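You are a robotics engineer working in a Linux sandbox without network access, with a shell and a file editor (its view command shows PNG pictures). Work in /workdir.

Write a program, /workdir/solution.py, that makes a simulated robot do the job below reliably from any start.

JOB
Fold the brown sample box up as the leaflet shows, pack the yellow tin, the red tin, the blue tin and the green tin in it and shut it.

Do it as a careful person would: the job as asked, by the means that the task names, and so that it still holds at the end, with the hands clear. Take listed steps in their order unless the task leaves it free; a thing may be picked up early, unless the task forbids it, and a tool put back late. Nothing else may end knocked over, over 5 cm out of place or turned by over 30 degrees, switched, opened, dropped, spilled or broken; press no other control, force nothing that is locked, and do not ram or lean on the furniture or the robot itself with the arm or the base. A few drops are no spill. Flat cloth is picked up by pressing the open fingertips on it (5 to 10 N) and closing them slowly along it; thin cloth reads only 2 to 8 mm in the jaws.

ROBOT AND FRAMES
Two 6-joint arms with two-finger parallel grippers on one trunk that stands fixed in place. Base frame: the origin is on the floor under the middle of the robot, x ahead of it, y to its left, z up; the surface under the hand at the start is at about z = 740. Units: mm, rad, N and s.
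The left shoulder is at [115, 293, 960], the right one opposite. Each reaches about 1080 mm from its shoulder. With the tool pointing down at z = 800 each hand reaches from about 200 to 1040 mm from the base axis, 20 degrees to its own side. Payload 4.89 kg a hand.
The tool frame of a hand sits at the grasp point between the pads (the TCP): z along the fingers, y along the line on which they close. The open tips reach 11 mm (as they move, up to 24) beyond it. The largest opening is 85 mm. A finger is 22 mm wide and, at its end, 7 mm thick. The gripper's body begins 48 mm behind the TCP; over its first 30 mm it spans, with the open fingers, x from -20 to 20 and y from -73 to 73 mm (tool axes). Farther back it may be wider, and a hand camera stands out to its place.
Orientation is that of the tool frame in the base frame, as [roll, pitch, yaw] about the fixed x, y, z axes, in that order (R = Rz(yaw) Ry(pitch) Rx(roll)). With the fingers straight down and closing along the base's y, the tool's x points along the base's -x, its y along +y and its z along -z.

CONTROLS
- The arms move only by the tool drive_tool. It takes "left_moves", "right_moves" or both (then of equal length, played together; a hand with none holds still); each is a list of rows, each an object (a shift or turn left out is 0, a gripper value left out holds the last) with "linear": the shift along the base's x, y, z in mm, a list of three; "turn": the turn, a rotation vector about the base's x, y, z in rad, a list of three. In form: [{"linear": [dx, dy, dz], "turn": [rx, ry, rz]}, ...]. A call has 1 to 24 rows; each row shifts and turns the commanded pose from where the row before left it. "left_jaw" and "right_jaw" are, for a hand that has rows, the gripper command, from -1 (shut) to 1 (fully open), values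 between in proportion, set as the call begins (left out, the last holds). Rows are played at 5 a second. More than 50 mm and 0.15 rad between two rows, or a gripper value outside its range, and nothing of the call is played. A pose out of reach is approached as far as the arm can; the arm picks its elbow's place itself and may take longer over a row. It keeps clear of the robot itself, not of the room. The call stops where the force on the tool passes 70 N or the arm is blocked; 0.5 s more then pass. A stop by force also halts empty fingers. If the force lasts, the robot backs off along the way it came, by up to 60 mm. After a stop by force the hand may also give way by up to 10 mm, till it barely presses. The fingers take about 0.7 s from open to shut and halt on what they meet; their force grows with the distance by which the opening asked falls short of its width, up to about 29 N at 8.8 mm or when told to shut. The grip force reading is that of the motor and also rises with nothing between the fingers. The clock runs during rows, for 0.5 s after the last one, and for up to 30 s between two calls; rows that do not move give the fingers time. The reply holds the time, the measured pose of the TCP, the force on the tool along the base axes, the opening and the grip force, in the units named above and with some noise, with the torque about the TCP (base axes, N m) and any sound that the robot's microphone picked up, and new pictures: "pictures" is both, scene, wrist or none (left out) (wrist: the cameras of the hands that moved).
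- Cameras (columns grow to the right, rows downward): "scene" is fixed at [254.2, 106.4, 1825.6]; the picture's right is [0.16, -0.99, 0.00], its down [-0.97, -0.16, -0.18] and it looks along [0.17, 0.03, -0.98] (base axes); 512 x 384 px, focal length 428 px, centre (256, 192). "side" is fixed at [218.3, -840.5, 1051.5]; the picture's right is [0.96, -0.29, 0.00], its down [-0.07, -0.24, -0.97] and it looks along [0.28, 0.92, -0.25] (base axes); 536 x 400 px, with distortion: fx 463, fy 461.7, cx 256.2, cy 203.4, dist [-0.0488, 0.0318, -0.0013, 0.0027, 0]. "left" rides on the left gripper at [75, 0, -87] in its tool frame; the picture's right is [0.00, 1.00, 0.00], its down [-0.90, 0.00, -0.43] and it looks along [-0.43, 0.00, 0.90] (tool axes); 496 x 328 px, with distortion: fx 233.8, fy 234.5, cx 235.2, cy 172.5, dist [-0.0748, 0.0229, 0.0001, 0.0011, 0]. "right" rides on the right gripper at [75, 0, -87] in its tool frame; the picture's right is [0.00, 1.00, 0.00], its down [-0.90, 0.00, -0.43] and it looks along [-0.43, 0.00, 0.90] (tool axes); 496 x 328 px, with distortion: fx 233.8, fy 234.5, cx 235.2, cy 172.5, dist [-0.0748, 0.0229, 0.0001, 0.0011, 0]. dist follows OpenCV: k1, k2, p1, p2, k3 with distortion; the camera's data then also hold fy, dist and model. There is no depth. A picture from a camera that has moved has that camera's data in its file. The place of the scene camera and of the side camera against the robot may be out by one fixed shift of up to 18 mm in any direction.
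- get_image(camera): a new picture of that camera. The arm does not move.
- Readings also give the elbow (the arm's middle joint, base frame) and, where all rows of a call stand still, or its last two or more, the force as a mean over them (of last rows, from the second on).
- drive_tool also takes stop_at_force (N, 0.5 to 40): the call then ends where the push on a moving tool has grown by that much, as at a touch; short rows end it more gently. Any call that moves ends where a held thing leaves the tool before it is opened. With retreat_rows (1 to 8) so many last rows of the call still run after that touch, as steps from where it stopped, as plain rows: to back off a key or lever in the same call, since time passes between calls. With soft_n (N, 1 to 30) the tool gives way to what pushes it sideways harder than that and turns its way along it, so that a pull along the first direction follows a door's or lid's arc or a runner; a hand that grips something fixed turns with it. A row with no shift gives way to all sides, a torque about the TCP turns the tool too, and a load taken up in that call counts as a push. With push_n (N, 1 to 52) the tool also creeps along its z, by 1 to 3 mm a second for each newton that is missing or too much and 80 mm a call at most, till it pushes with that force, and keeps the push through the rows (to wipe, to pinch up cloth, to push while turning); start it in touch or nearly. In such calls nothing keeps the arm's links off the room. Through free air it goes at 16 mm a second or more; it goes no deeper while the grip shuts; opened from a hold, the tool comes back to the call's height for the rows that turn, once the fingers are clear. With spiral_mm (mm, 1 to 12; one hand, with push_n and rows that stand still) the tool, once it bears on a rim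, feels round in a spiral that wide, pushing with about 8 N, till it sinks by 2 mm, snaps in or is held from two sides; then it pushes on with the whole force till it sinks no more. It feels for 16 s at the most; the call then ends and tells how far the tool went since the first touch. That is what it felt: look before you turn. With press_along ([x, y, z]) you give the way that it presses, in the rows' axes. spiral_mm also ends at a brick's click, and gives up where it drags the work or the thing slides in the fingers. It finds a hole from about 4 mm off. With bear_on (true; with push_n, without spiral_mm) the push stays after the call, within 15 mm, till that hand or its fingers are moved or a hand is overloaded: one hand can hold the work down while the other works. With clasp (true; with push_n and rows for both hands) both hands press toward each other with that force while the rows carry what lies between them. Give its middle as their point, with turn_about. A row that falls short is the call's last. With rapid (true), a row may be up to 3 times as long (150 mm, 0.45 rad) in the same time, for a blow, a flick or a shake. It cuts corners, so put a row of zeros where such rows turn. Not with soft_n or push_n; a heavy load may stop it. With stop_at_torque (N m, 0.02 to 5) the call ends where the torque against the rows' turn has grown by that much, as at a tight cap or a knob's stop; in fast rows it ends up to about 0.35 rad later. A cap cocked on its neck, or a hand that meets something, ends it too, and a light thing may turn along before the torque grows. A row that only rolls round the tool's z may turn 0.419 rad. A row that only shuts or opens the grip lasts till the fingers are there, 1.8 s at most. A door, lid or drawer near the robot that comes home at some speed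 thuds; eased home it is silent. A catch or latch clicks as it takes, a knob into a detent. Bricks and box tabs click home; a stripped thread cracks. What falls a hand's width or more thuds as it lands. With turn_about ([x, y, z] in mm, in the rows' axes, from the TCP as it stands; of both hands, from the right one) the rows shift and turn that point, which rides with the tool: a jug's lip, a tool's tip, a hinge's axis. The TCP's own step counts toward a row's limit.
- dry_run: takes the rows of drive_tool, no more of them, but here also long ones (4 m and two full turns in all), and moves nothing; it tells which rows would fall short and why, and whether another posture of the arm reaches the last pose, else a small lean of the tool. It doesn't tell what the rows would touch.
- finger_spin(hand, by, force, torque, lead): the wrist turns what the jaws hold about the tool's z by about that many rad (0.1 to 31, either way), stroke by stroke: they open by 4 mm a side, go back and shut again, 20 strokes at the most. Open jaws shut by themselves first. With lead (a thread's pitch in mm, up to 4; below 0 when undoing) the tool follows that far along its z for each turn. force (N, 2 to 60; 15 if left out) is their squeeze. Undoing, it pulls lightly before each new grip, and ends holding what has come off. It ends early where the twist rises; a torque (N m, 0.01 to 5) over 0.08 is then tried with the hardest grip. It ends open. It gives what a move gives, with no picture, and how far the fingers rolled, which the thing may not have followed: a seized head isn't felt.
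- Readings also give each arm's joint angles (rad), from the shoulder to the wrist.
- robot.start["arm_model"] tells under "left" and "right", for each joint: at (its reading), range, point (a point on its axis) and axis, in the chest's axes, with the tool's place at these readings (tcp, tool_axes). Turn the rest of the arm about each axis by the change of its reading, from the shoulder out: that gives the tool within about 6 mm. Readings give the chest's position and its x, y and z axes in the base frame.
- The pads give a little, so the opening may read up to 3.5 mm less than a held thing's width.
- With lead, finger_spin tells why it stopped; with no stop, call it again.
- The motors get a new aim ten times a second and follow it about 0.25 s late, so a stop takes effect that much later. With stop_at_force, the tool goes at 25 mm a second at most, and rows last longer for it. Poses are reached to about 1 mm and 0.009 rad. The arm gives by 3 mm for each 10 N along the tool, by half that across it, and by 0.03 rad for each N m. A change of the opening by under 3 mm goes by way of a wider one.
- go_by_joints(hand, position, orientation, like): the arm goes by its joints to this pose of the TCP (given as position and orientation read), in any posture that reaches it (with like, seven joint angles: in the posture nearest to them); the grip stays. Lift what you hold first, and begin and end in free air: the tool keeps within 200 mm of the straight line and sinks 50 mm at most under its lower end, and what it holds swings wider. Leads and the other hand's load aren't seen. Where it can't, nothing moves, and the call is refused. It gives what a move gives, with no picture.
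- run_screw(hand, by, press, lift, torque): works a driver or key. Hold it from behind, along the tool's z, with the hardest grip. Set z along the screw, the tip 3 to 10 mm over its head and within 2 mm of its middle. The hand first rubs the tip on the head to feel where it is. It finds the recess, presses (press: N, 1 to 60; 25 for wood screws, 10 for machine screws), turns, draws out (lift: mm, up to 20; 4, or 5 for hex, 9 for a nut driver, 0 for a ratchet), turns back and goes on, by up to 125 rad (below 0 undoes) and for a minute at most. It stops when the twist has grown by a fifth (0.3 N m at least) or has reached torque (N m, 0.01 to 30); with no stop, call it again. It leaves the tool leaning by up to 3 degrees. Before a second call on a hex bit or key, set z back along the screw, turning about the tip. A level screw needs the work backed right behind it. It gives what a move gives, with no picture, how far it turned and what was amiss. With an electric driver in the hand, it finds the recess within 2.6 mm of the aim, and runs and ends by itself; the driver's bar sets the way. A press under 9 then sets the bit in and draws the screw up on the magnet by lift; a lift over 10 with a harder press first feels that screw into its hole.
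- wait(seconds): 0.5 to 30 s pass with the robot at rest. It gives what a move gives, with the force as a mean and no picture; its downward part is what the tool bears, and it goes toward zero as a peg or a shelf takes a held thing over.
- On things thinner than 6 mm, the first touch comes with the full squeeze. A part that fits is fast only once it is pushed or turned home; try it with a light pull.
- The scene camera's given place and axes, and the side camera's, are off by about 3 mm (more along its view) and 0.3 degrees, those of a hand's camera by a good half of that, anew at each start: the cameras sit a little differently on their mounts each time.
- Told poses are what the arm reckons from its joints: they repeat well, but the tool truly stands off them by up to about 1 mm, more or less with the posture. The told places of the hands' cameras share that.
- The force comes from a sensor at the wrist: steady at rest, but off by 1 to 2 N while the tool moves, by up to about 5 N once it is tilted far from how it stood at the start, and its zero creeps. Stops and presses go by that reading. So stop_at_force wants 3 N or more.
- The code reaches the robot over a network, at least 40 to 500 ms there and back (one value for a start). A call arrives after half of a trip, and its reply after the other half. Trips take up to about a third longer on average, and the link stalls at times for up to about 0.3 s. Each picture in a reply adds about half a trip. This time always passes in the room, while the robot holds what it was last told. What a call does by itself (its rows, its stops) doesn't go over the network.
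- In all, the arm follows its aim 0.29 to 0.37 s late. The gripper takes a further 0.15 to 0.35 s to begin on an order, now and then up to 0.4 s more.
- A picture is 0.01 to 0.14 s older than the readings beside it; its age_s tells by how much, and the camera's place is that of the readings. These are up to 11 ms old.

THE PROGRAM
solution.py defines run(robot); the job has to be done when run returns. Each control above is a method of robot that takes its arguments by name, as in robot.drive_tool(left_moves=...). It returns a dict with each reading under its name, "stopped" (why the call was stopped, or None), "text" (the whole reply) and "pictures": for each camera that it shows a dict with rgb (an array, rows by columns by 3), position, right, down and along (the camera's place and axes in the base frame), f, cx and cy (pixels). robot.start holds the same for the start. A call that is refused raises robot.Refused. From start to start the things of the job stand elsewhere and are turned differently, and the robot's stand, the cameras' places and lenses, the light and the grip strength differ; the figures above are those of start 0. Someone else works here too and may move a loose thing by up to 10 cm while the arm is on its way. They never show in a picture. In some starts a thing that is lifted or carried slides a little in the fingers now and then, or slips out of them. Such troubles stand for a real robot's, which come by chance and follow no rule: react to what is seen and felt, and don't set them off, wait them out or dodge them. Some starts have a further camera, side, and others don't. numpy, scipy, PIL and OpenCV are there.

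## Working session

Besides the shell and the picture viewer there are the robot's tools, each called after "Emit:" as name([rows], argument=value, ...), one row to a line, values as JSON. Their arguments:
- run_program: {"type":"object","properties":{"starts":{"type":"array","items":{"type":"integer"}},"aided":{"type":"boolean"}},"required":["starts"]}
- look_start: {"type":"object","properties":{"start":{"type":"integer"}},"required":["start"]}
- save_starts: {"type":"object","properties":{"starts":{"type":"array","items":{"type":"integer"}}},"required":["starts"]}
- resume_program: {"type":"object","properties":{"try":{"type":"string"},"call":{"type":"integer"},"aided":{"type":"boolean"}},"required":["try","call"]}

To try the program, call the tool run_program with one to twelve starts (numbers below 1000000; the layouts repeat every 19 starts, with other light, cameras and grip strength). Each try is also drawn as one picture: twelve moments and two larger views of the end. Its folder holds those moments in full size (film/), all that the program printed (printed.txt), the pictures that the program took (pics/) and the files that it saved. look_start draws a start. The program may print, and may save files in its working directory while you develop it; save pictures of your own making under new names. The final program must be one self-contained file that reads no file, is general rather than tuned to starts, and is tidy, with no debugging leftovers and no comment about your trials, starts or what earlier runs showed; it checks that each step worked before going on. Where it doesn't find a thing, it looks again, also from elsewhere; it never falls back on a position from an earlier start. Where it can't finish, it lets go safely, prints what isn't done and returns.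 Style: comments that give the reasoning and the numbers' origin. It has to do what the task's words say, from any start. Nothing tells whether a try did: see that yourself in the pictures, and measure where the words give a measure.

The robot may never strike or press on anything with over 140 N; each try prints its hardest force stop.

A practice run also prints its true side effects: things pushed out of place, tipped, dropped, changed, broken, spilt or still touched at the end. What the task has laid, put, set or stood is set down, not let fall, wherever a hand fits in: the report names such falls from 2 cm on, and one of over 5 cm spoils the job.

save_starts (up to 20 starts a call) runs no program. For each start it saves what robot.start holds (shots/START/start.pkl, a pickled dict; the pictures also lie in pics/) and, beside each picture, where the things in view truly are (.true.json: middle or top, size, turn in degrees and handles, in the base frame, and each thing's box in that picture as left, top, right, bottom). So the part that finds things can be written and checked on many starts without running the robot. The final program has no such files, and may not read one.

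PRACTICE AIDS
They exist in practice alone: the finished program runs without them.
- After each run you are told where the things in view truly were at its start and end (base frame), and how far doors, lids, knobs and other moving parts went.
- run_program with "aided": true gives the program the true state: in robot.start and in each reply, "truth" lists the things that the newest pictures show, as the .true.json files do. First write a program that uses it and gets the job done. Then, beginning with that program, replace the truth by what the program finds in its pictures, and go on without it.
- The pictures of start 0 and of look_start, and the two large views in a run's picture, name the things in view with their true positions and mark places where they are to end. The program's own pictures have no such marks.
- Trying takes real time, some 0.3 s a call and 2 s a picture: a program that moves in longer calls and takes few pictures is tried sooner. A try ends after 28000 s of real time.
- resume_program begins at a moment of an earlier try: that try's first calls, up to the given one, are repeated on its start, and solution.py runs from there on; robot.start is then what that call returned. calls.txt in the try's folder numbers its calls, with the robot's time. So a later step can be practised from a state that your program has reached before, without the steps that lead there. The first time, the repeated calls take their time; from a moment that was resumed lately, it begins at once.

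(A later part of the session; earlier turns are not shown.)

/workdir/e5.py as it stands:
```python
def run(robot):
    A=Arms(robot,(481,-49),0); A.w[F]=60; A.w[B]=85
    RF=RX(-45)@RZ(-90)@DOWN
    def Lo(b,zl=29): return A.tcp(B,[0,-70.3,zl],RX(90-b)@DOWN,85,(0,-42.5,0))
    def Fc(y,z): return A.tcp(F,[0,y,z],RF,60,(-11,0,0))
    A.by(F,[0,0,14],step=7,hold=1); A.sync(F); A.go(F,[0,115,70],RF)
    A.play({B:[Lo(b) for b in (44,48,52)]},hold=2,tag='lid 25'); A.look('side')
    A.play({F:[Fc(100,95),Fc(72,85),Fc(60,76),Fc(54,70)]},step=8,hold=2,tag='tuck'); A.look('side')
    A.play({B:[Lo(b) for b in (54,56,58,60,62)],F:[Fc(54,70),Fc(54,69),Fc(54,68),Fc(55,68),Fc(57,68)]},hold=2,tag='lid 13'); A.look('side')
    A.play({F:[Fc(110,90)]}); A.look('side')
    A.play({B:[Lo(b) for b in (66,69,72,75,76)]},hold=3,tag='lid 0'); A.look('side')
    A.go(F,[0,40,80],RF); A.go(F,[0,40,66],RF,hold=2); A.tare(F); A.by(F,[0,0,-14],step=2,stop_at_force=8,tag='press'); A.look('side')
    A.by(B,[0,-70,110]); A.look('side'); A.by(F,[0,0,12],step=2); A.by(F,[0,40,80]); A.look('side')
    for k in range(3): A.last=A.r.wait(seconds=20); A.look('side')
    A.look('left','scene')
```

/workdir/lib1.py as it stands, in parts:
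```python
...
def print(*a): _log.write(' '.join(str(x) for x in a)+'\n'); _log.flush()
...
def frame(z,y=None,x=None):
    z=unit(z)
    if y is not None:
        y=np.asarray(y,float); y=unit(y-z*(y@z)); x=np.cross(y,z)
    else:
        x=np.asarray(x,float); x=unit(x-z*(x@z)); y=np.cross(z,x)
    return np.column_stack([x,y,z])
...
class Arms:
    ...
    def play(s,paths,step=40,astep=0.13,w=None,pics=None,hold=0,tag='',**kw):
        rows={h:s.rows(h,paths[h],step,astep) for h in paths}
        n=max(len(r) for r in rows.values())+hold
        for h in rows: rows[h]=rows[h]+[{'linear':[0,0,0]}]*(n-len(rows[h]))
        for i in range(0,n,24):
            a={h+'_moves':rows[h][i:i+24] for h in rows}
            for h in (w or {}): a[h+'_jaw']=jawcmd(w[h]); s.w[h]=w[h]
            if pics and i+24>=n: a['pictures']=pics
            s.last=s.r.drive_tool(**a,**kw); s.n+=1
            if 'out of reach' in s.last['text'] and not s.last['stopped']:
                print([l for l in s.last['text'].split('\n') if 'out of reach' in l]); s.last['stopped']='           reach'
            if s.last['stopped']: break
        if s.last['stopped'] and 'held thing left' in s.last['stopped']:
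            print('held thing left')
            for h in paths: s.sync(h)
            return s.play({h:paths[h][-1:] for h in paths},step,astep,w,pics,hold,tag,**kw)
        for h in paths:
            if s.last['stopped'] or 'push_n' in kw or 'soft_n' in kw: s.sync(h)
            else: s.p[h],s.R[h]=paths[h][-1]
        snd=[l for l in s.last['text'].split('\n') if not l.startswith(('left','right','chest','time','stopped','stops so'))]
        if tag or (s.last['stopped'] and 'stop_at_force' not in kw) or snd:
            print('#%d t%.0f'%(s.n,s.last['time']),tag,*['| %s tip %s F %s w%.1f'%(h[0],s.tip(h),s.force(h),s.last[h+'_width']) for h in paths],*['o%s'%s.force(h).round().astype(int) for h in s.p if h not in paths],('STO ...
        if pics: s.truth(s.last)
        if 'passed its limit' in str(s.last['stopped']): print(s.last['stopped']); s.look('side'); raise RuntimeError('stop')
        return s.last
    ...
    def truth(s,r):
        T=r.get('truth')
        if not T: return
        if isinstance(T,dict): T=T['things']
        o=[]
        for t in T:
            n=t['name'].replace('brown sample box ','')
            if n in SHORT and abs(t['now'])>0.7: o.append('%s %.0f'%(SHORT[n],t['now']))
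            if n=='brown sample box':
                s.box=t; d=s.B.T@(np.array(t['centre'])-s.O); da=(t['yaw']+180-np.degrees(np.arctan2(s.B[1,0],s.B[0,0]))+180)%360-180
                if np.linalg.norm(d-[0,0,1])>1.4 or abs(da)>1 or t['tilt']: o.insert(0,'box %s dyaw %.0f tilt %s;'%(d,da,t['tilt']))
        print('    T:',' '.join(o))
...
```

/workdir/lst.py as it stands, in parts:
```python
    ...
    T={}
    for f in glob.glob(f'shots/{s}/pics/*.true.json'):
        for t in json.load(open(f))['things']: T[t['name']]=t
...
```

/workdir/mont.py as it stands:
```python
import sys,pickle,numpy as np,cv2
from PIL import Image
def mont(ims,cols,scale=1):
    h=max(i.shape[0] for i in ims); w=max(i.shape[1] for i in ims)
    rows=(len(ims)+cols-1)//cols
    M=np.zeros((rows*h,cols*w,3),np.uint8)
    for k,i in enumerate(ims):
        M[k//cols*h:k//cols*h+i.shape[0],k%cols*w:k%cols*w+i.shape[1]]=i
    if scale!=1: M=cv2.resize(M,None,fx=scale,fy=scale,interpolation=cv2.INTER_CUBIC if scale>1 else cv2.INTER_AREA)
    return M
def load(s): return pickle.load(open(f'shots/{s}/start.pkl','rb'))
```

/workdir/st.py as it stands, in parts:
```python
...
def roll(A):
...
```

View /workdir/v/a.png

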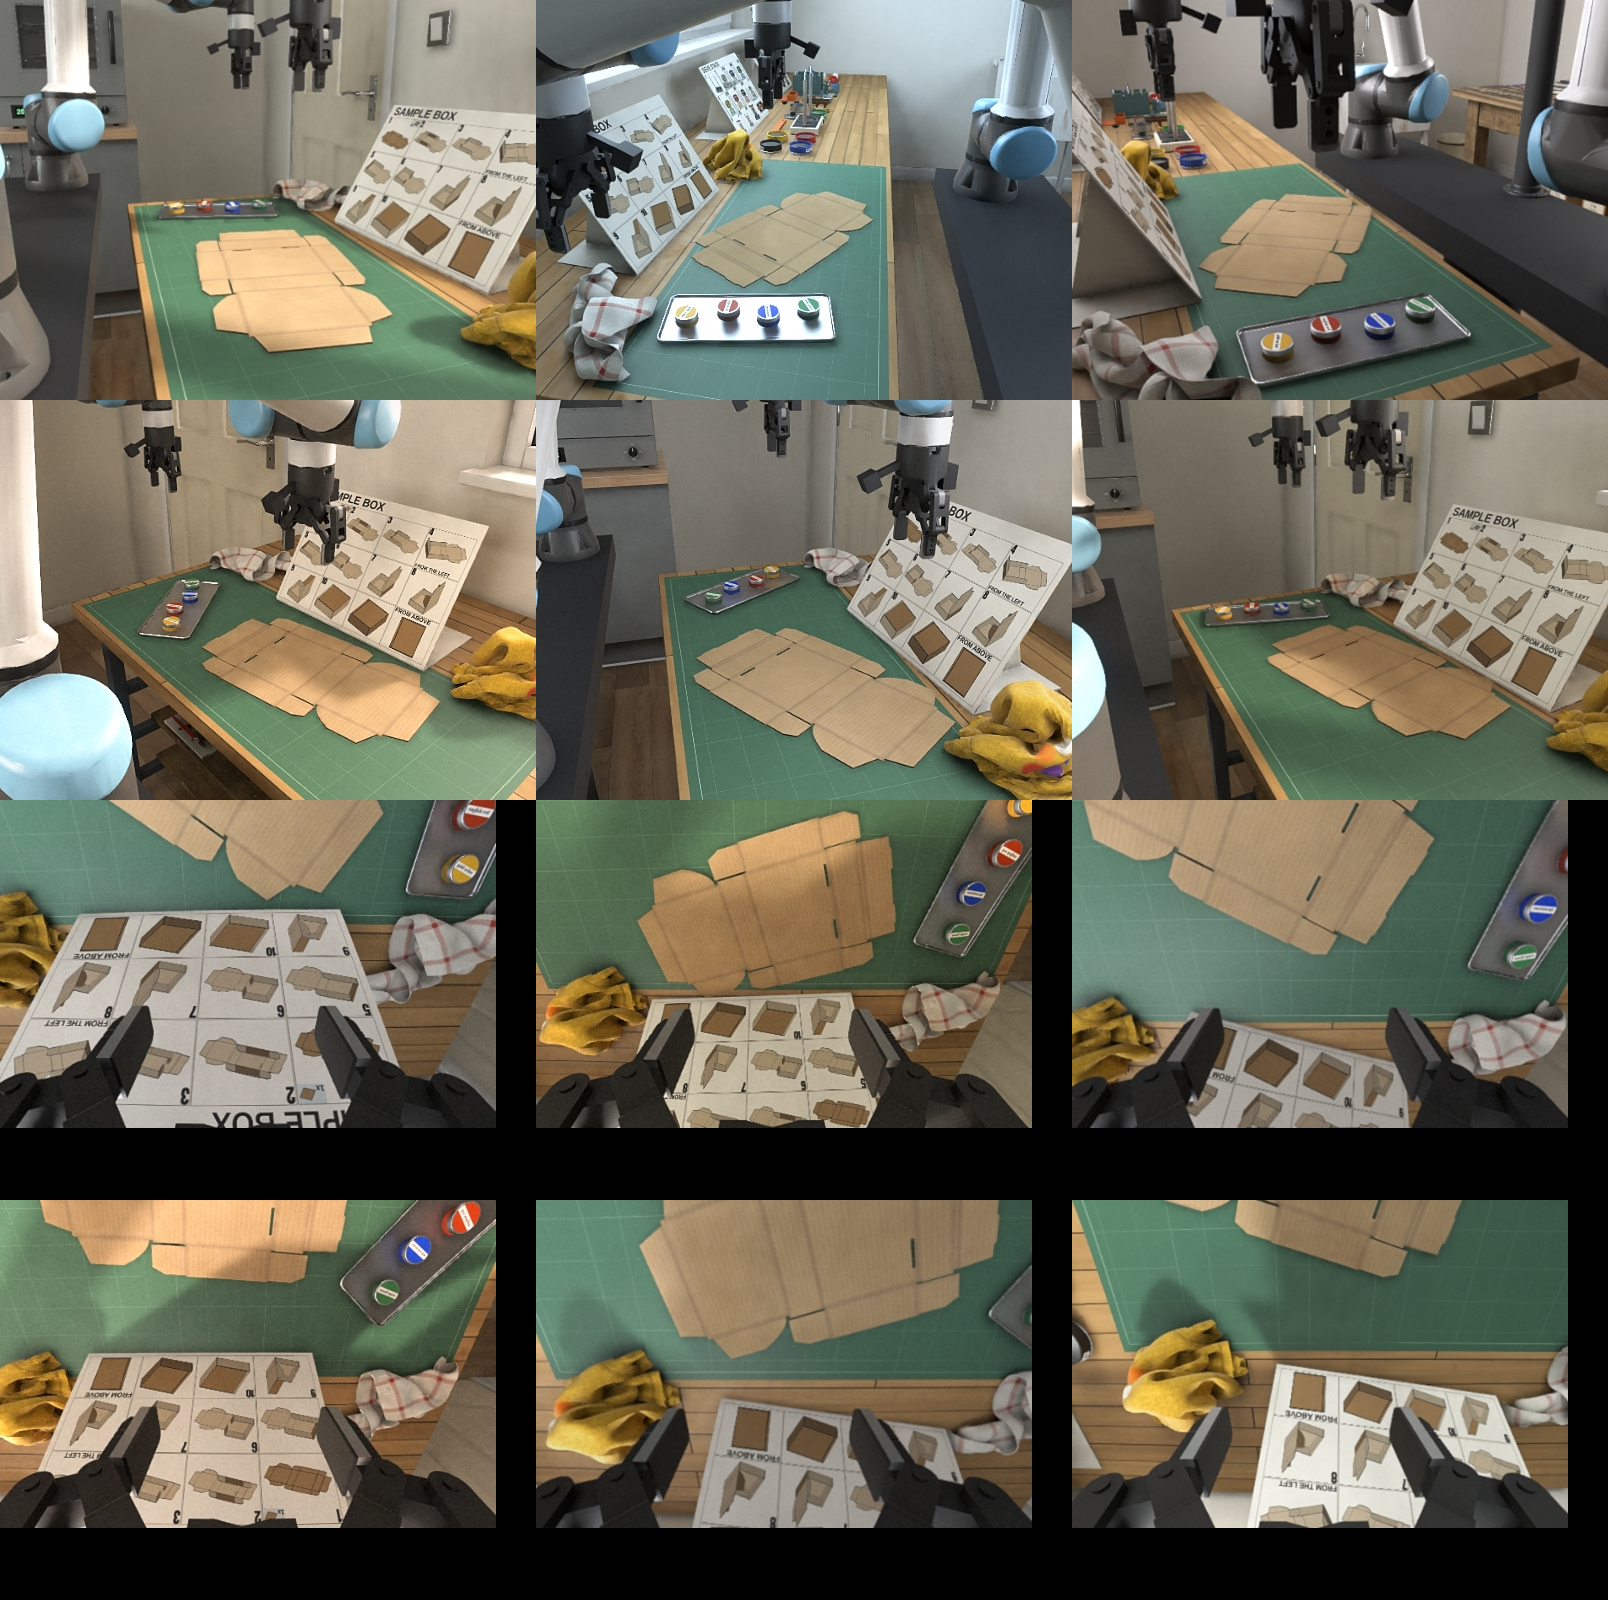

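```bash
mkdir -p /workdir/sol && cd /workdir && cat > sol/a_base.py <<'E'
"""Fold the sample box as its leaflet shows, pack the four tins and shut the lid.

One hand holds the card while the other folds. The box is found, and each fold is checked, by
fitting a hinged model of the card to its outline against the green mat. Lengths are in mm and
angles in degrees. The box frame has its origin on the mat under the middle of the box's floor,
X across the sides, Y toward the front wall and z up.
"""
import cv2
import numpy as np
from scipy.spatial.transform import Rotation

TABLE = 740.0  # height of the mat in the base frame
UP = np.array([0.0, 0.0, 1.0])
DOWN = np.diag([-1.0, 1.0, -1.0])  # tool at yaw 0: fingers down, closing along y, camera toward -x


class Trouble(Exception):
    """A step did not work."""


def turn(axis, degrees):
    return Rotation.from_rotvec(np.radians(degrees) * np.asarray(axis, float)).as_matrix()


def rx(degrees):
    return turn([1, 0, 0], degrees)


def rz(degrees):
    return turn(UP, degrees)


def cos(degrees):
    return np.cos(np.radians(degrees))


def sin(degrees):
    return np.sin(np.radians(degrees))


def heading(vector):
    return np.degrees(np.arctan2(vector[1], vector[0]))


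def wrap(degrees, middle=0.0):
    return (degrees - middle + 180) % 360 - 180 + middle


class Frame:
    """A place and a turn on the mat."""

    def __init__(self, x, y, angle):
        self.x, self.y, self.angle = float(x), float(y), float(wrap(angle))
        self.origin = np.array([x, y, TABLE], float)
        self.axes = rz(angle)

    def out(self, points):
        return self.origin + np.asarray(points, float) @ self.axes.T

    def into(self, points):
        return (np.asarray(points, float) - self.origin) @ self.axes

    def shifted(self, dx, dy):
        return Frame(*self.out([dx, dy, 0])[:2], self.angle)

    def gap(self, other):
        """How far a point of the box is displaced between the two frames, at the most."""
        return np.hypot(self.x - other.x, self.y - other.y) + 150 * abs(sin(wrap(self.angle - other.angle) / 2)) * 2


BASE = Frame(0, 0, 0)


# ---------------------------------------------------------------- the card

CARD = 2.6  # thickness; the creases lie in the card's middle plane


def mirrored(half):
    return half + [(-x, y) for x, y in reversed(half)]


def card_panels():
    """name: (parent, point on the crease, direction away from it, convex outline), as measured on the flat blank."""
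    panels = {
        'floor': (None, None, None, mirrored([(86.5, -69), (86.5, 69)])),
        'front wall': ('floor', (0, 69), (0, 1), mirrored([(86.5, 69), (86.5, 117.4)])),
        'wall top': ('front wall', (0, 117.4), (0, 1), mirrored([(83, 117.4), (83, 124)])),
        'inner wall': ('wall top', (0, 124), (0, 1), mirrored([(83, 124), (80, 170), (63, 172)])),
        'back wall': ('floor', (0, -69), (0, -1), mirrored([(86.5, -117), (86.5, -69)])),
        'lid': ('back wall', (0, -117), (0, -1), mirrored([(82, -245), (82, -117)])),
        'flap': ('lid', (0, -245), (0, -1), mirrored([(66, -285), (77, -245)])),
    }
    for s in (1, -1):
        for name, parent, point, out, outline in [
            ('side', 'floor', (86.5, 0), (1, 0), [(86.5, -66), (134.5, -66), (134.5, 66), (86.5, 66)]),
            ('front ear', ('side', s), (0, 66), (0, 1), [(89, 66), (132, 66), (132, 107), (121, 126), (89, 126)]),
            ('back ear', ('side', s), (0, -66), (0, -1), [(89, -66), (132, -66), (132, -101), (121, -121), (89, -121)]),
            ('wing', 'lid', (82, 0), (1, 0), [(82, -124), (93, -127), (104, -135), (114, -149), (121.5, -167),
                                               (121.5, -223), (82, -238)]),
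        ]:
            panels[name, s] = (parent, (s * point[0], point[1]), (s * out[0], out[1]), [(s * x, y) for x, y in outline])
    return panels


PANELS = card_panels()


def card_shape(folds, tipped=0.0):
    """The corners of both faces of each panel in the box frame, for the given crease angles.

    tipped is how far the floor is tipped up about its back crease.
    """
    crease = np.array([0, -69, CARD / 2])
    placed, shape = {}, []
    for name, (parent, point, out, outline) in PANELS.items():
        if parent is None:
            axes = rx(tipped)
            shift = crease - axes @ crease
        else:
            point = np.array([*point, CARD / 2])
            fold = turn([out[1], -out[0], 0], folds.get(name, 0.0))
            axes, shift = placed[parent]
            axes, shift = axes @ fold, shift + axes @ (point - fold @ point)
        placed[name] = axes, shift
        shape.append(np.array([(x, y, z) for z in (0, CARD) for x, y in outline]) @ axes.T + shift)
    return shape
E
cat > sol/b_vision.py <<'E'


# ---------------------------------------------------------------- pictures

class Picture:
    """A picture with its camera, and with how card-like or mat-like each pixel is."""

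    def __init__(self, data, name, mount=(0, 0, 0)):
        self.name = name
        self.data = data
        self.axes = np.array([data['right'], data['down'], data['along']], float)
        self.place = np.array(data['position'], float) + np.asarray(mount) @ self.axes
        self.rgb = cv2.GaussianBlur(np.asarray(data['rgb'], np.float32), (0, 0), 0.7)
        red, green, blue = np.moveaxis(self.rgb, 2, 0)
        # Red less green changes in proportion across an edge, so it places the edge. Ratios do not
        # depend on the light's strength, so they tell card (about +0.12) from mat (about -0.2).
        self.redness = red - green
        ratio = self.redness / (red + green + 20)
        self.mat = ratio < -0.055
        self.card = (ratio > 0.025) & (red - blue > 0.12 * (red + blue + 20))
        self.likeness = self.card.astype(np.float32) - self.mat

    def pixels(self, points, mount=(0, 0, 0)):
        """Where base-frame points show, as array indices (column, row); far outside if out of view."""
        local = (points - self.place) @ self.axes.T - mount
        depth = np.maximum(local[..., 2], 1.0)
        x, y = local[..., 0] / depth, local[..., 1] / depth
        r2 = np.minimum(x * x + y * y, 2.5)  # the lens model holds within the picture alone
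        k1, k2, p1, p2, k3 = self.data.get('dist', np.zeros(5))
        gain = 1 + r2 * (k1 + r2 * (k2 + r2 * k3))
        f = self.data['f']
        u = f * (x * gain + 2 * p1 * r2 * x * y / (x * x + y * y + 1e-9) * (r2 < 2.5) + p2 * (r2 + 2 * x * x) * (r2 < 2.5))
        v = self.data.get('fy', f) * (y * gain + (p1 * (r2 + 2 * y * y) + 2 * p2 * x * y) * (r2 < 2.5))
        return np.clip(np.stack([u + self.data['cx'] - 0.5, v + self.data['cy'] - 0.5], -1), -3000, 3000)

    def top_view(self, image, middle, half, cell, z=0.0):
        """The image laid on the level plane z above the mat: rows run along x, columns along y."""
        steps = [np.arange(-(h // cell), h // cell + 1) * cell for h in np.broadcast_to(half, 2)]
        x, y = np.meshgrid(middle[0] + steps[0], middle[1] + steps[1], indexing='ij')
        return sample(image, self.pixels(np.stack([x, y, np.full(x.shape, TABLE + z)], -1)))


def sample(image, pixels):
    """The image's values at a 2-D array of pixels; 0 outside it."""
    return cv2.remap(image.astype(np.float32), pixels.astype(np.float32), None, cv2.INTER_LINEAR)


def fill(size, polygons):
    mask = np.zeros(size, np.uint8)
    for corners in polygons:
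        cv2.fillConvexPoly(mask, cv2.convexHull(np.round(corners * 16).astype(np.int32)), 1, shift=4)
    return mask


def search_box(picture, shape, guess, reach, turns, cell=4):
    """The frame near the guess in which the box's outline has card inside and mat round it."""
    half = 340  # the flat blank reaches 293 from its origin
    view = picture.top_view(picture.likeness, guess.origin, reach + half, cell)
    size = 2 * (half // cell) + 1
    best = (-np.inf, guess)
    for angle in guess.angle + np.asarray(turns):
        shadows = []
        for corners in shape:  # raised panels hide the part of the mat that lies behind them
            ray = Frame(guess.x, guess.y, angle).out(corners) - picture.place
            on_mat = picture.place + ray * (TABLE - picture.place[2]) / np.minimum(ray[:, 2:], -30)
            shadows.append((on_mat - guess.origin)[:, 1::-1] / cell + size // 2)
        inside = fill((size, size), shadows)
        ring = cv2.dilate(inside, np.ones((9, 9))) - inside
        rim = inside - cv2.erode(inside, np.ones((9, 9)))
        score = cv2.matchTemplate(view, (0.15 * inside + rim - 1.15 * ring).astype(np.float32), cv2.TM_CCORR)
        i, j = np.unravel_index(score.argmax(), score.shape)
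        if score[i, j] > best[0]:
            best = (score[i, j], Frame(guess.x + (i - score.shape[0] // 2) * cell,
                                       guess.y + (j - score.shape[1] // 2) * cell, angle))
    return best[1]


def search_fold(pictures, frame, folds, tipped, name):
    """The angle of one crease at which the box's outline agrees best with the pictures."""
    def agreement(angle):
        shape = card_shape({**folds, name: angle}, tipped)
        return sum(p.likeness[fill(p.mat.shape, [p.pixels(frame.out(c)) for c in shape]) > 0].sum() for p in pictures)

    # Of angles that look alike, as when the panel shows against other card, the expected one is kept.
    expected = folds.get(name, 0.0)
    return max(expected + np.arange(-120, 61, 5.0), key=lambda a: agreement(a) - abs(a - expected) if a > -25 else -np.inf)


def outline_edges(picture, frame, shape, width):
    """Points of the box's outline and the card's edge found within width pixels of each.

    Gives each point as two corners (indices) and a share between them, its outward direction in
    the picture and the edge's pixel; last comes the number of points that the picture could show.
    """
    pixels = [picture.pixels(frame.out(corners)) for corners in shape]
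    covered = fill(picture.mat.shape, pixels)
    first, second, share, start = [], [], [], 0
    for corners in pixels:
        hull = cv2.convexHull(corners.astype(np.float32), clockwise=False, returnPoints=False)[:, 0]
        for a, b in zip(hull, np.roll(hull, -1)):
            count = int(min(np.linalg.norm(corners[b] - corners[a]), 400) / 4)
            first += [start + a] * count
            second += [start + b] * count
            share += list((np.arange(count) + 0.5) / max(count, 1))
        start += len(corners)
    first, second, share = np.array(first, int), np.array(second, int), np.array(share)[:, None]
    corners, pixels = frame.out(np.vstack(shape)), np.vstack(pixels)
    at = picture.pixels(corners[first] * (1 - share) + corners[second] * share)
    along = pixels[second] - pixels[first]
    outward = along[:, ::-1] * [1, -1] / np.linalg.norm(along, axis=1, keepdims=True)

    steps = np.arange(-width - 3, width + 3.1, 0.5)
    line = at[:, None] + outward[:, None] * steps[:, None]
    height, breadth = covered.shape
    in_view = ((at > 4) & (at < [breadth - 5, height - 5])).all(1)
    exposed = in_view & (sample(covered, line[:, (steps > 1.9) & (steps < 5.1)]).max(1) < 0.3)
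    redness, likeness = sample(picture.redness, line), sample(picture.likeness, line)
    # An edge has card 3 pixels inside and mat 3 pixels outside; it lies where the redness falls fastest.
    fall = (redness[:, 4:-8] - redness[:, 8:-4]) * ((likeness[:, :-12] > 0.5) & (likeness[:, 12:] < -0.5))
    peak = (fall * (1 - 0.3 * np.abs(steps[6:-6]) / width)).argmax(1)
    weight = np.maximum(fall - 0.5 * fall.max(1, keepdims=True), 0) * (np.abs(np.arange(fall.shape[1]) - peak[:, None]) < 5)
    found = exposed & (weight.sum(1) > 0)
    offset = (weight @ steps[6:-6]) / (weight.sum(1) + 1e-9)
    # Points with neither card nor mat on both sides are hidden by a hand or lie against other things.
    clear = exposed & (np.abs(likeness[:, np.abs(np.abs(steps) - 3) < 0.1]).min(1) > 0.5)
    edge = at + outward * offset[:, None]
    return first[found], second[found], share[found], outward[found], edge[found], (clear | found).sum()


class Fit:
    """The box's frame, the named crease angles and the named cameras' shifts that suit the pictures best."""

    def __init__(self, pictures, frame, folds, tipped=0.0, creases=(), cameras=()):
        self.creases, self.cameras, self.tipped = list(creases), list(cameras), tipped
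        self.folds = dict(folds)
        start = np.array([frame.x, frame.y, frame.angle] + [folds.get(c, 0.0) for c in creases] + [0.0] * 3 * len(cameras))
        # What the pictures leave open stays as it was thought to be; a hand camera sits within about 2 mm of its place.
        spread = np.array([30, 30, 10] + [20] * len(creases) + [2] * 3 * len(cameras), float)
        values = start.copy()
        for width in (14, 8, 5, 3, 3):
            shape = self.take(values)
            edges = [outline_edges(picture, self.frame, shape, width) for picture in pictures]
            for _ in range(2):
                misses = self.misses(values, pictures, edges)
                slopes = np.array([self.misses(values + d, pictures, edges) - misses
                                   for d in 0.1 * np.eye(len(values))]).T / 0.1
                weight = 1 / (1 + (misses / (width / 4)) ** 2) ** 2
                normal = slopes.T @ (slopes * weight[:, None]) + np.diag(spread ** -2)
                values = values - np.linalg.solve(normal, slopes.T @ (weight * misses) + (values - start) / spread ** 2)
        self.hits = int((np.abs(self.misses(values, pictures, edges)) < 1.5).sum())
        self.share = self.hits / max(sum(e[-1] for e in edges), 1)
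        doubt = np.sqrt(np.diag(np.linalg.inv(normal)))  # for an error of one pixel at each point
        self.doubt = dict(zip(self.creases, doubt[3:]))
        self.good = self.hits > 40 and self.share > 0.7 and doubt[:2].max() < 1.0

    def take(self, values):
        self.frame = Frame(*values[:3])
        self.folds.update(zip(self.creases, values[3:]))
        self.mounts = dict(zip(self.cameras, values[3 + len(self.creases):].reshape(-1, 3)))
        return card_shape(self.folds, self.tipped)

    def misses(self, values, pictures, edges):
        corners = np.vstack(self.take(values))
        corners = self.frame.out(corners)
        misses = []
        for picture, (first, second, share, outward, edge, _) in zip(pictures, edges):
            at = picture.pixels(corners[first] * (1 - share) + corners[second] * share, self.mounts.get(picture.name, np.zeros(3)))
            misses.append(((at - edge) * outward).sum(1))
        return np.concatenate(misses)
E
python - <<'E'
s=open('/workdir/sol/b_vision.py').read()
old=s[s.index("        r2 = np.minimum(x * x"):s.index("    def top_view")]
new='''        r2 = x * x + y * y
        k1, k2, p1, p2, k3 = self.data.get('dist', np.zeros(5))
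        within = np.minimum(r2, 2.5)  # the lens model holds within the picture alone
        gain = 1 + within * (k1 + within * (k2 + within * k3)) + 2 * (p1 * y + p2 * x) * (r2 < 2.5)
        u = self.data['f'] * (x * gain + p2 * within) + self.data['cx']
        v = self.data.get('fy', self.data['f']) * (y * gain + p1 * within) + self.data['cy']
        return np.clip(np.stack([u, v], -1) - 0.5, -3000, 3000)

'''
open('/workdir/sol/b_vision.py','w').write(s.replace(old,new))
E
cat > tv.py <<'E'
import sys,time,json,glob
exec(open('sol/a_base.py').read()); exec(open('sol/b_vision.py').read())
from mont import *
def truth(s):
    T={}
    for f in glob.glob(f'shots/{s}/pics/*.true.json'):
        for t in json.load(open(f))['things']: T[t['name']]=t
    return T
def draw(p,fit,scale=2):
    im=cv2.resize(np.array(p.data['rgb']),None,fx=scale,fy=scale,interpolation=cv2.INTER_CUBIC)
    shape=card_shape(fit.folds,fit.tipped); m=fit.mounts.get(p.name,np.zeros(3))
    for c in shape:
        h=cv2.convexHull(((p.pixels(fit.frame.out(c),m)+.5)*scale*16-8).astype(np.int32)); cv2.polylines(im,[h],True,(0,0,255),1,cv2.LINE_AA,shift=4)
    for e in outline_edges(p,fit.frame,shape,3)[4]: cv2.circle(im,tuple(((e+.5)*scale).astype(int)),1,(255,0,0),-1)
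    return im
if __name__=='__main__':
    ims=[]
    for s in range(19):
        st=load(s); b=truth(s)['brown sample box']; t0=time.process_time()
        p=Picture(st['pictures']['scene'],'scene')
        f=search_box(p,card_shape({}),Frame(480,-150,0),np.array([260,420]),np.arange(0,360,4)); t1=time.process_time()
        a=Fit([p],f,{}); o='%d %.1fs %.2fs'%(s,t1-t0,time.process_time()-t1)
        def rep(a): return ' | d %5.1f %5.1f %5.1f n%3d %.2f %s'%(a.frame.x-b['centre'][0],a.frame.y-b['centre'][1],wrap(a.frame.angle-b['yaw']-180),a.hits,a.share,'ok' if a.good else 'BAD')
        q=Picture(st['pictures']['right'],'right'); g=search_box(q,card_shape({}),a.frame,120,np.arange(-30,31,3)); c=Fit([q],g,{})
        print(o,rep(a),rep(c))
        if s in(5,13): ims.append(draw(q,c,3)[:600])
    Image.fromarray(mont(ims,1)).save('v/a.png')
E
python tv.py
```

```text
0 0.6s 0.05s  | d  13.8  -3.5  -0.4 n116 1.00 ok  | d   1.2   1.6  -0.3 n107 1.00 ok
1 0.5s 0.05s  | d   7.8  -7.6   0.5 n 89 0.98 ok  | d  -0.5   0.4   0.7 n139 0.97 ok
2 0.5s 0.05s  | d  -1.5   7.9  -0.0 n105 0.91 ok  | d   0.2   1.0  -0.2 n 91 1.00 ok
3 0.5s 0.05s  | d  -4.6  13.8   0.6 n 93 0.94 ok  | d   3.8   2.3   0.6 n211 0.97 ok
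4 0.4s 0.03s  | d -13.5  -2.1   0.5 n 95 0.94 ok  | d   1.5   0.9   0.4 n112 0.95 ok
5 0.3s 0.03s  | d  10.7   8.0   0.7 n 85 0.92 ok  | d   4.8  -1.4   0.4 n155 0.91 ok
6 0.5s 0.05s  | d -10.1 -11.7   0.2 n148 0.99 ok  | d  -2.4   0.4   0.4 n120 1.00 ok
7 0.5s 0.05s  | d -16.1   6.9   0.2 n 71 0.68 BAD  | d   1.0  -2.0   0.4 n 93 0.73 ok
8 0.5s 0.04s  | d   5.5  -7.6   0.1 n 95 0.74 ok  | d   0.7   1.0   0.0 n100 0.93 ok
9 0.5s 0.06s  | d -15.2  -0.9  -0.0 n104 0.89 ok  | d   0.8   2.0  -0.1 n 93 0.99 ok
10 0.5s 0.05s  | d -10.4  -8.7  -0.3 n125 1.00 ok  | d   0.4  -0.1  -0.6 n120 0.98 ok
11 0.5s 0.05s  | d   1.0   5.0  -0.1 n 85 0.98 ok  | d   0.5  -1.5  -0.1 n104 0.93 ok
12 0.5s 0.04s  | d  -4.6 -12.9   0.1 n 85 0.70 ok  | d   1.2   1.6  -0.1 n100 1.00 ok
13 0.5s 0.05s  | d   9.8   1.9   0.6 n117 0.95 ok  | d   2.1  -3.1   0.4 n111 0.82 ok
14 0.5s 0.05s  | d  -0.4 -14.8   0.4 n 89 0.98 ok  | d   2.8   0.6   0.2 n 94 0.90 ok
15 0.5s 0.05s  | d   0.3  -4.2  -0.1 n136 0.91 ok  | d   1.8   0.9  -0.2 n118 1.00 ok
16 0.4s 0.05s  | d  -9.2  10.6   0.0 n139 0.99 ok  | d   0.8  -2.1  -0.2 n105 0.90 ok
17 0.5s 0.05s  | d   1.4  -3.1   0.1 n 63 0.79 ok  | d   0.6   2.1  -0.4 n 84 1.00 ok
18 0.5s 0.05s  | d   9.2  -8.5  -0.5 n 81 0.81 ok  | d   0.6   0.5  -0.7 n108 0.90 ok
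```

View /workdir/v/a.png

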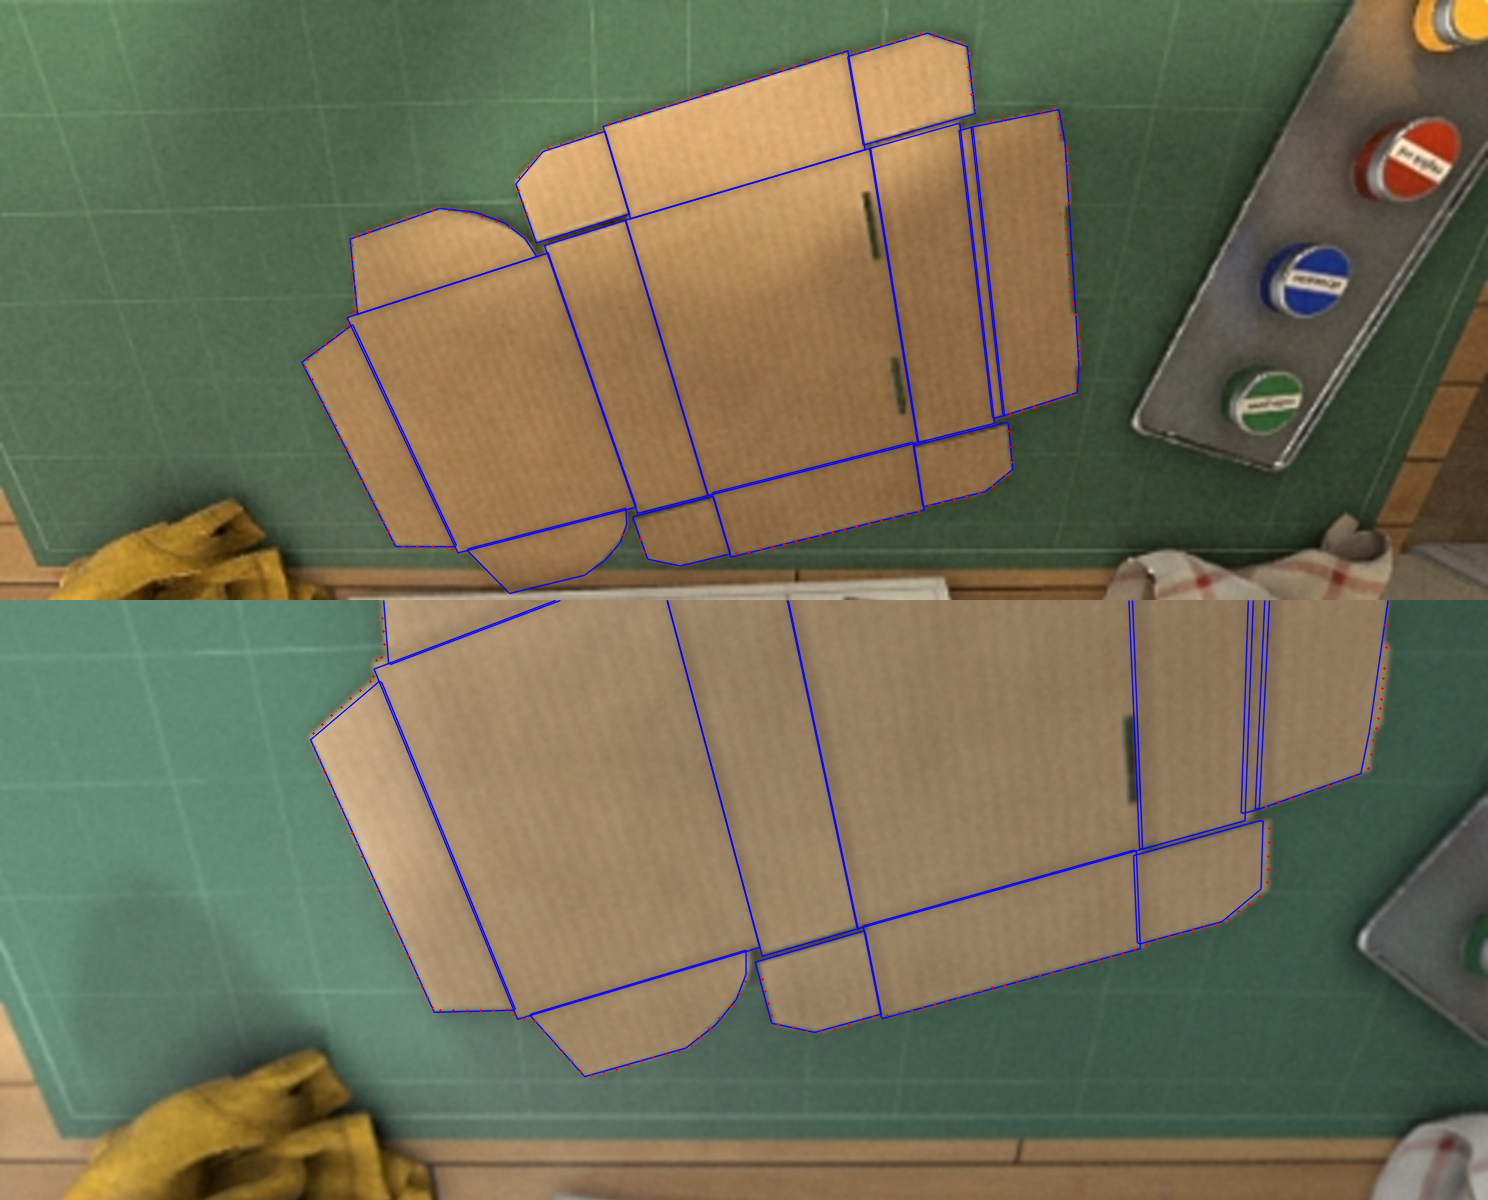

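```bash
cd /workdir; ls; wc -l lib1.py st.py e5.py sol/*
```

```text
e1.py
e2.py
e3.py
e4.py
e5.py
geo.py
lg
lib0.py
lib1.py
lst.py
mk.sh
mont.py
pics
runs
shots
show.py
sol
solution.py
st.py
start0
tv.py
v
  100 lib1.py
  160 st.py
   15 e5.py
  127 sol/a_base.py
  169 sol/b_vision.py
  571 total
```

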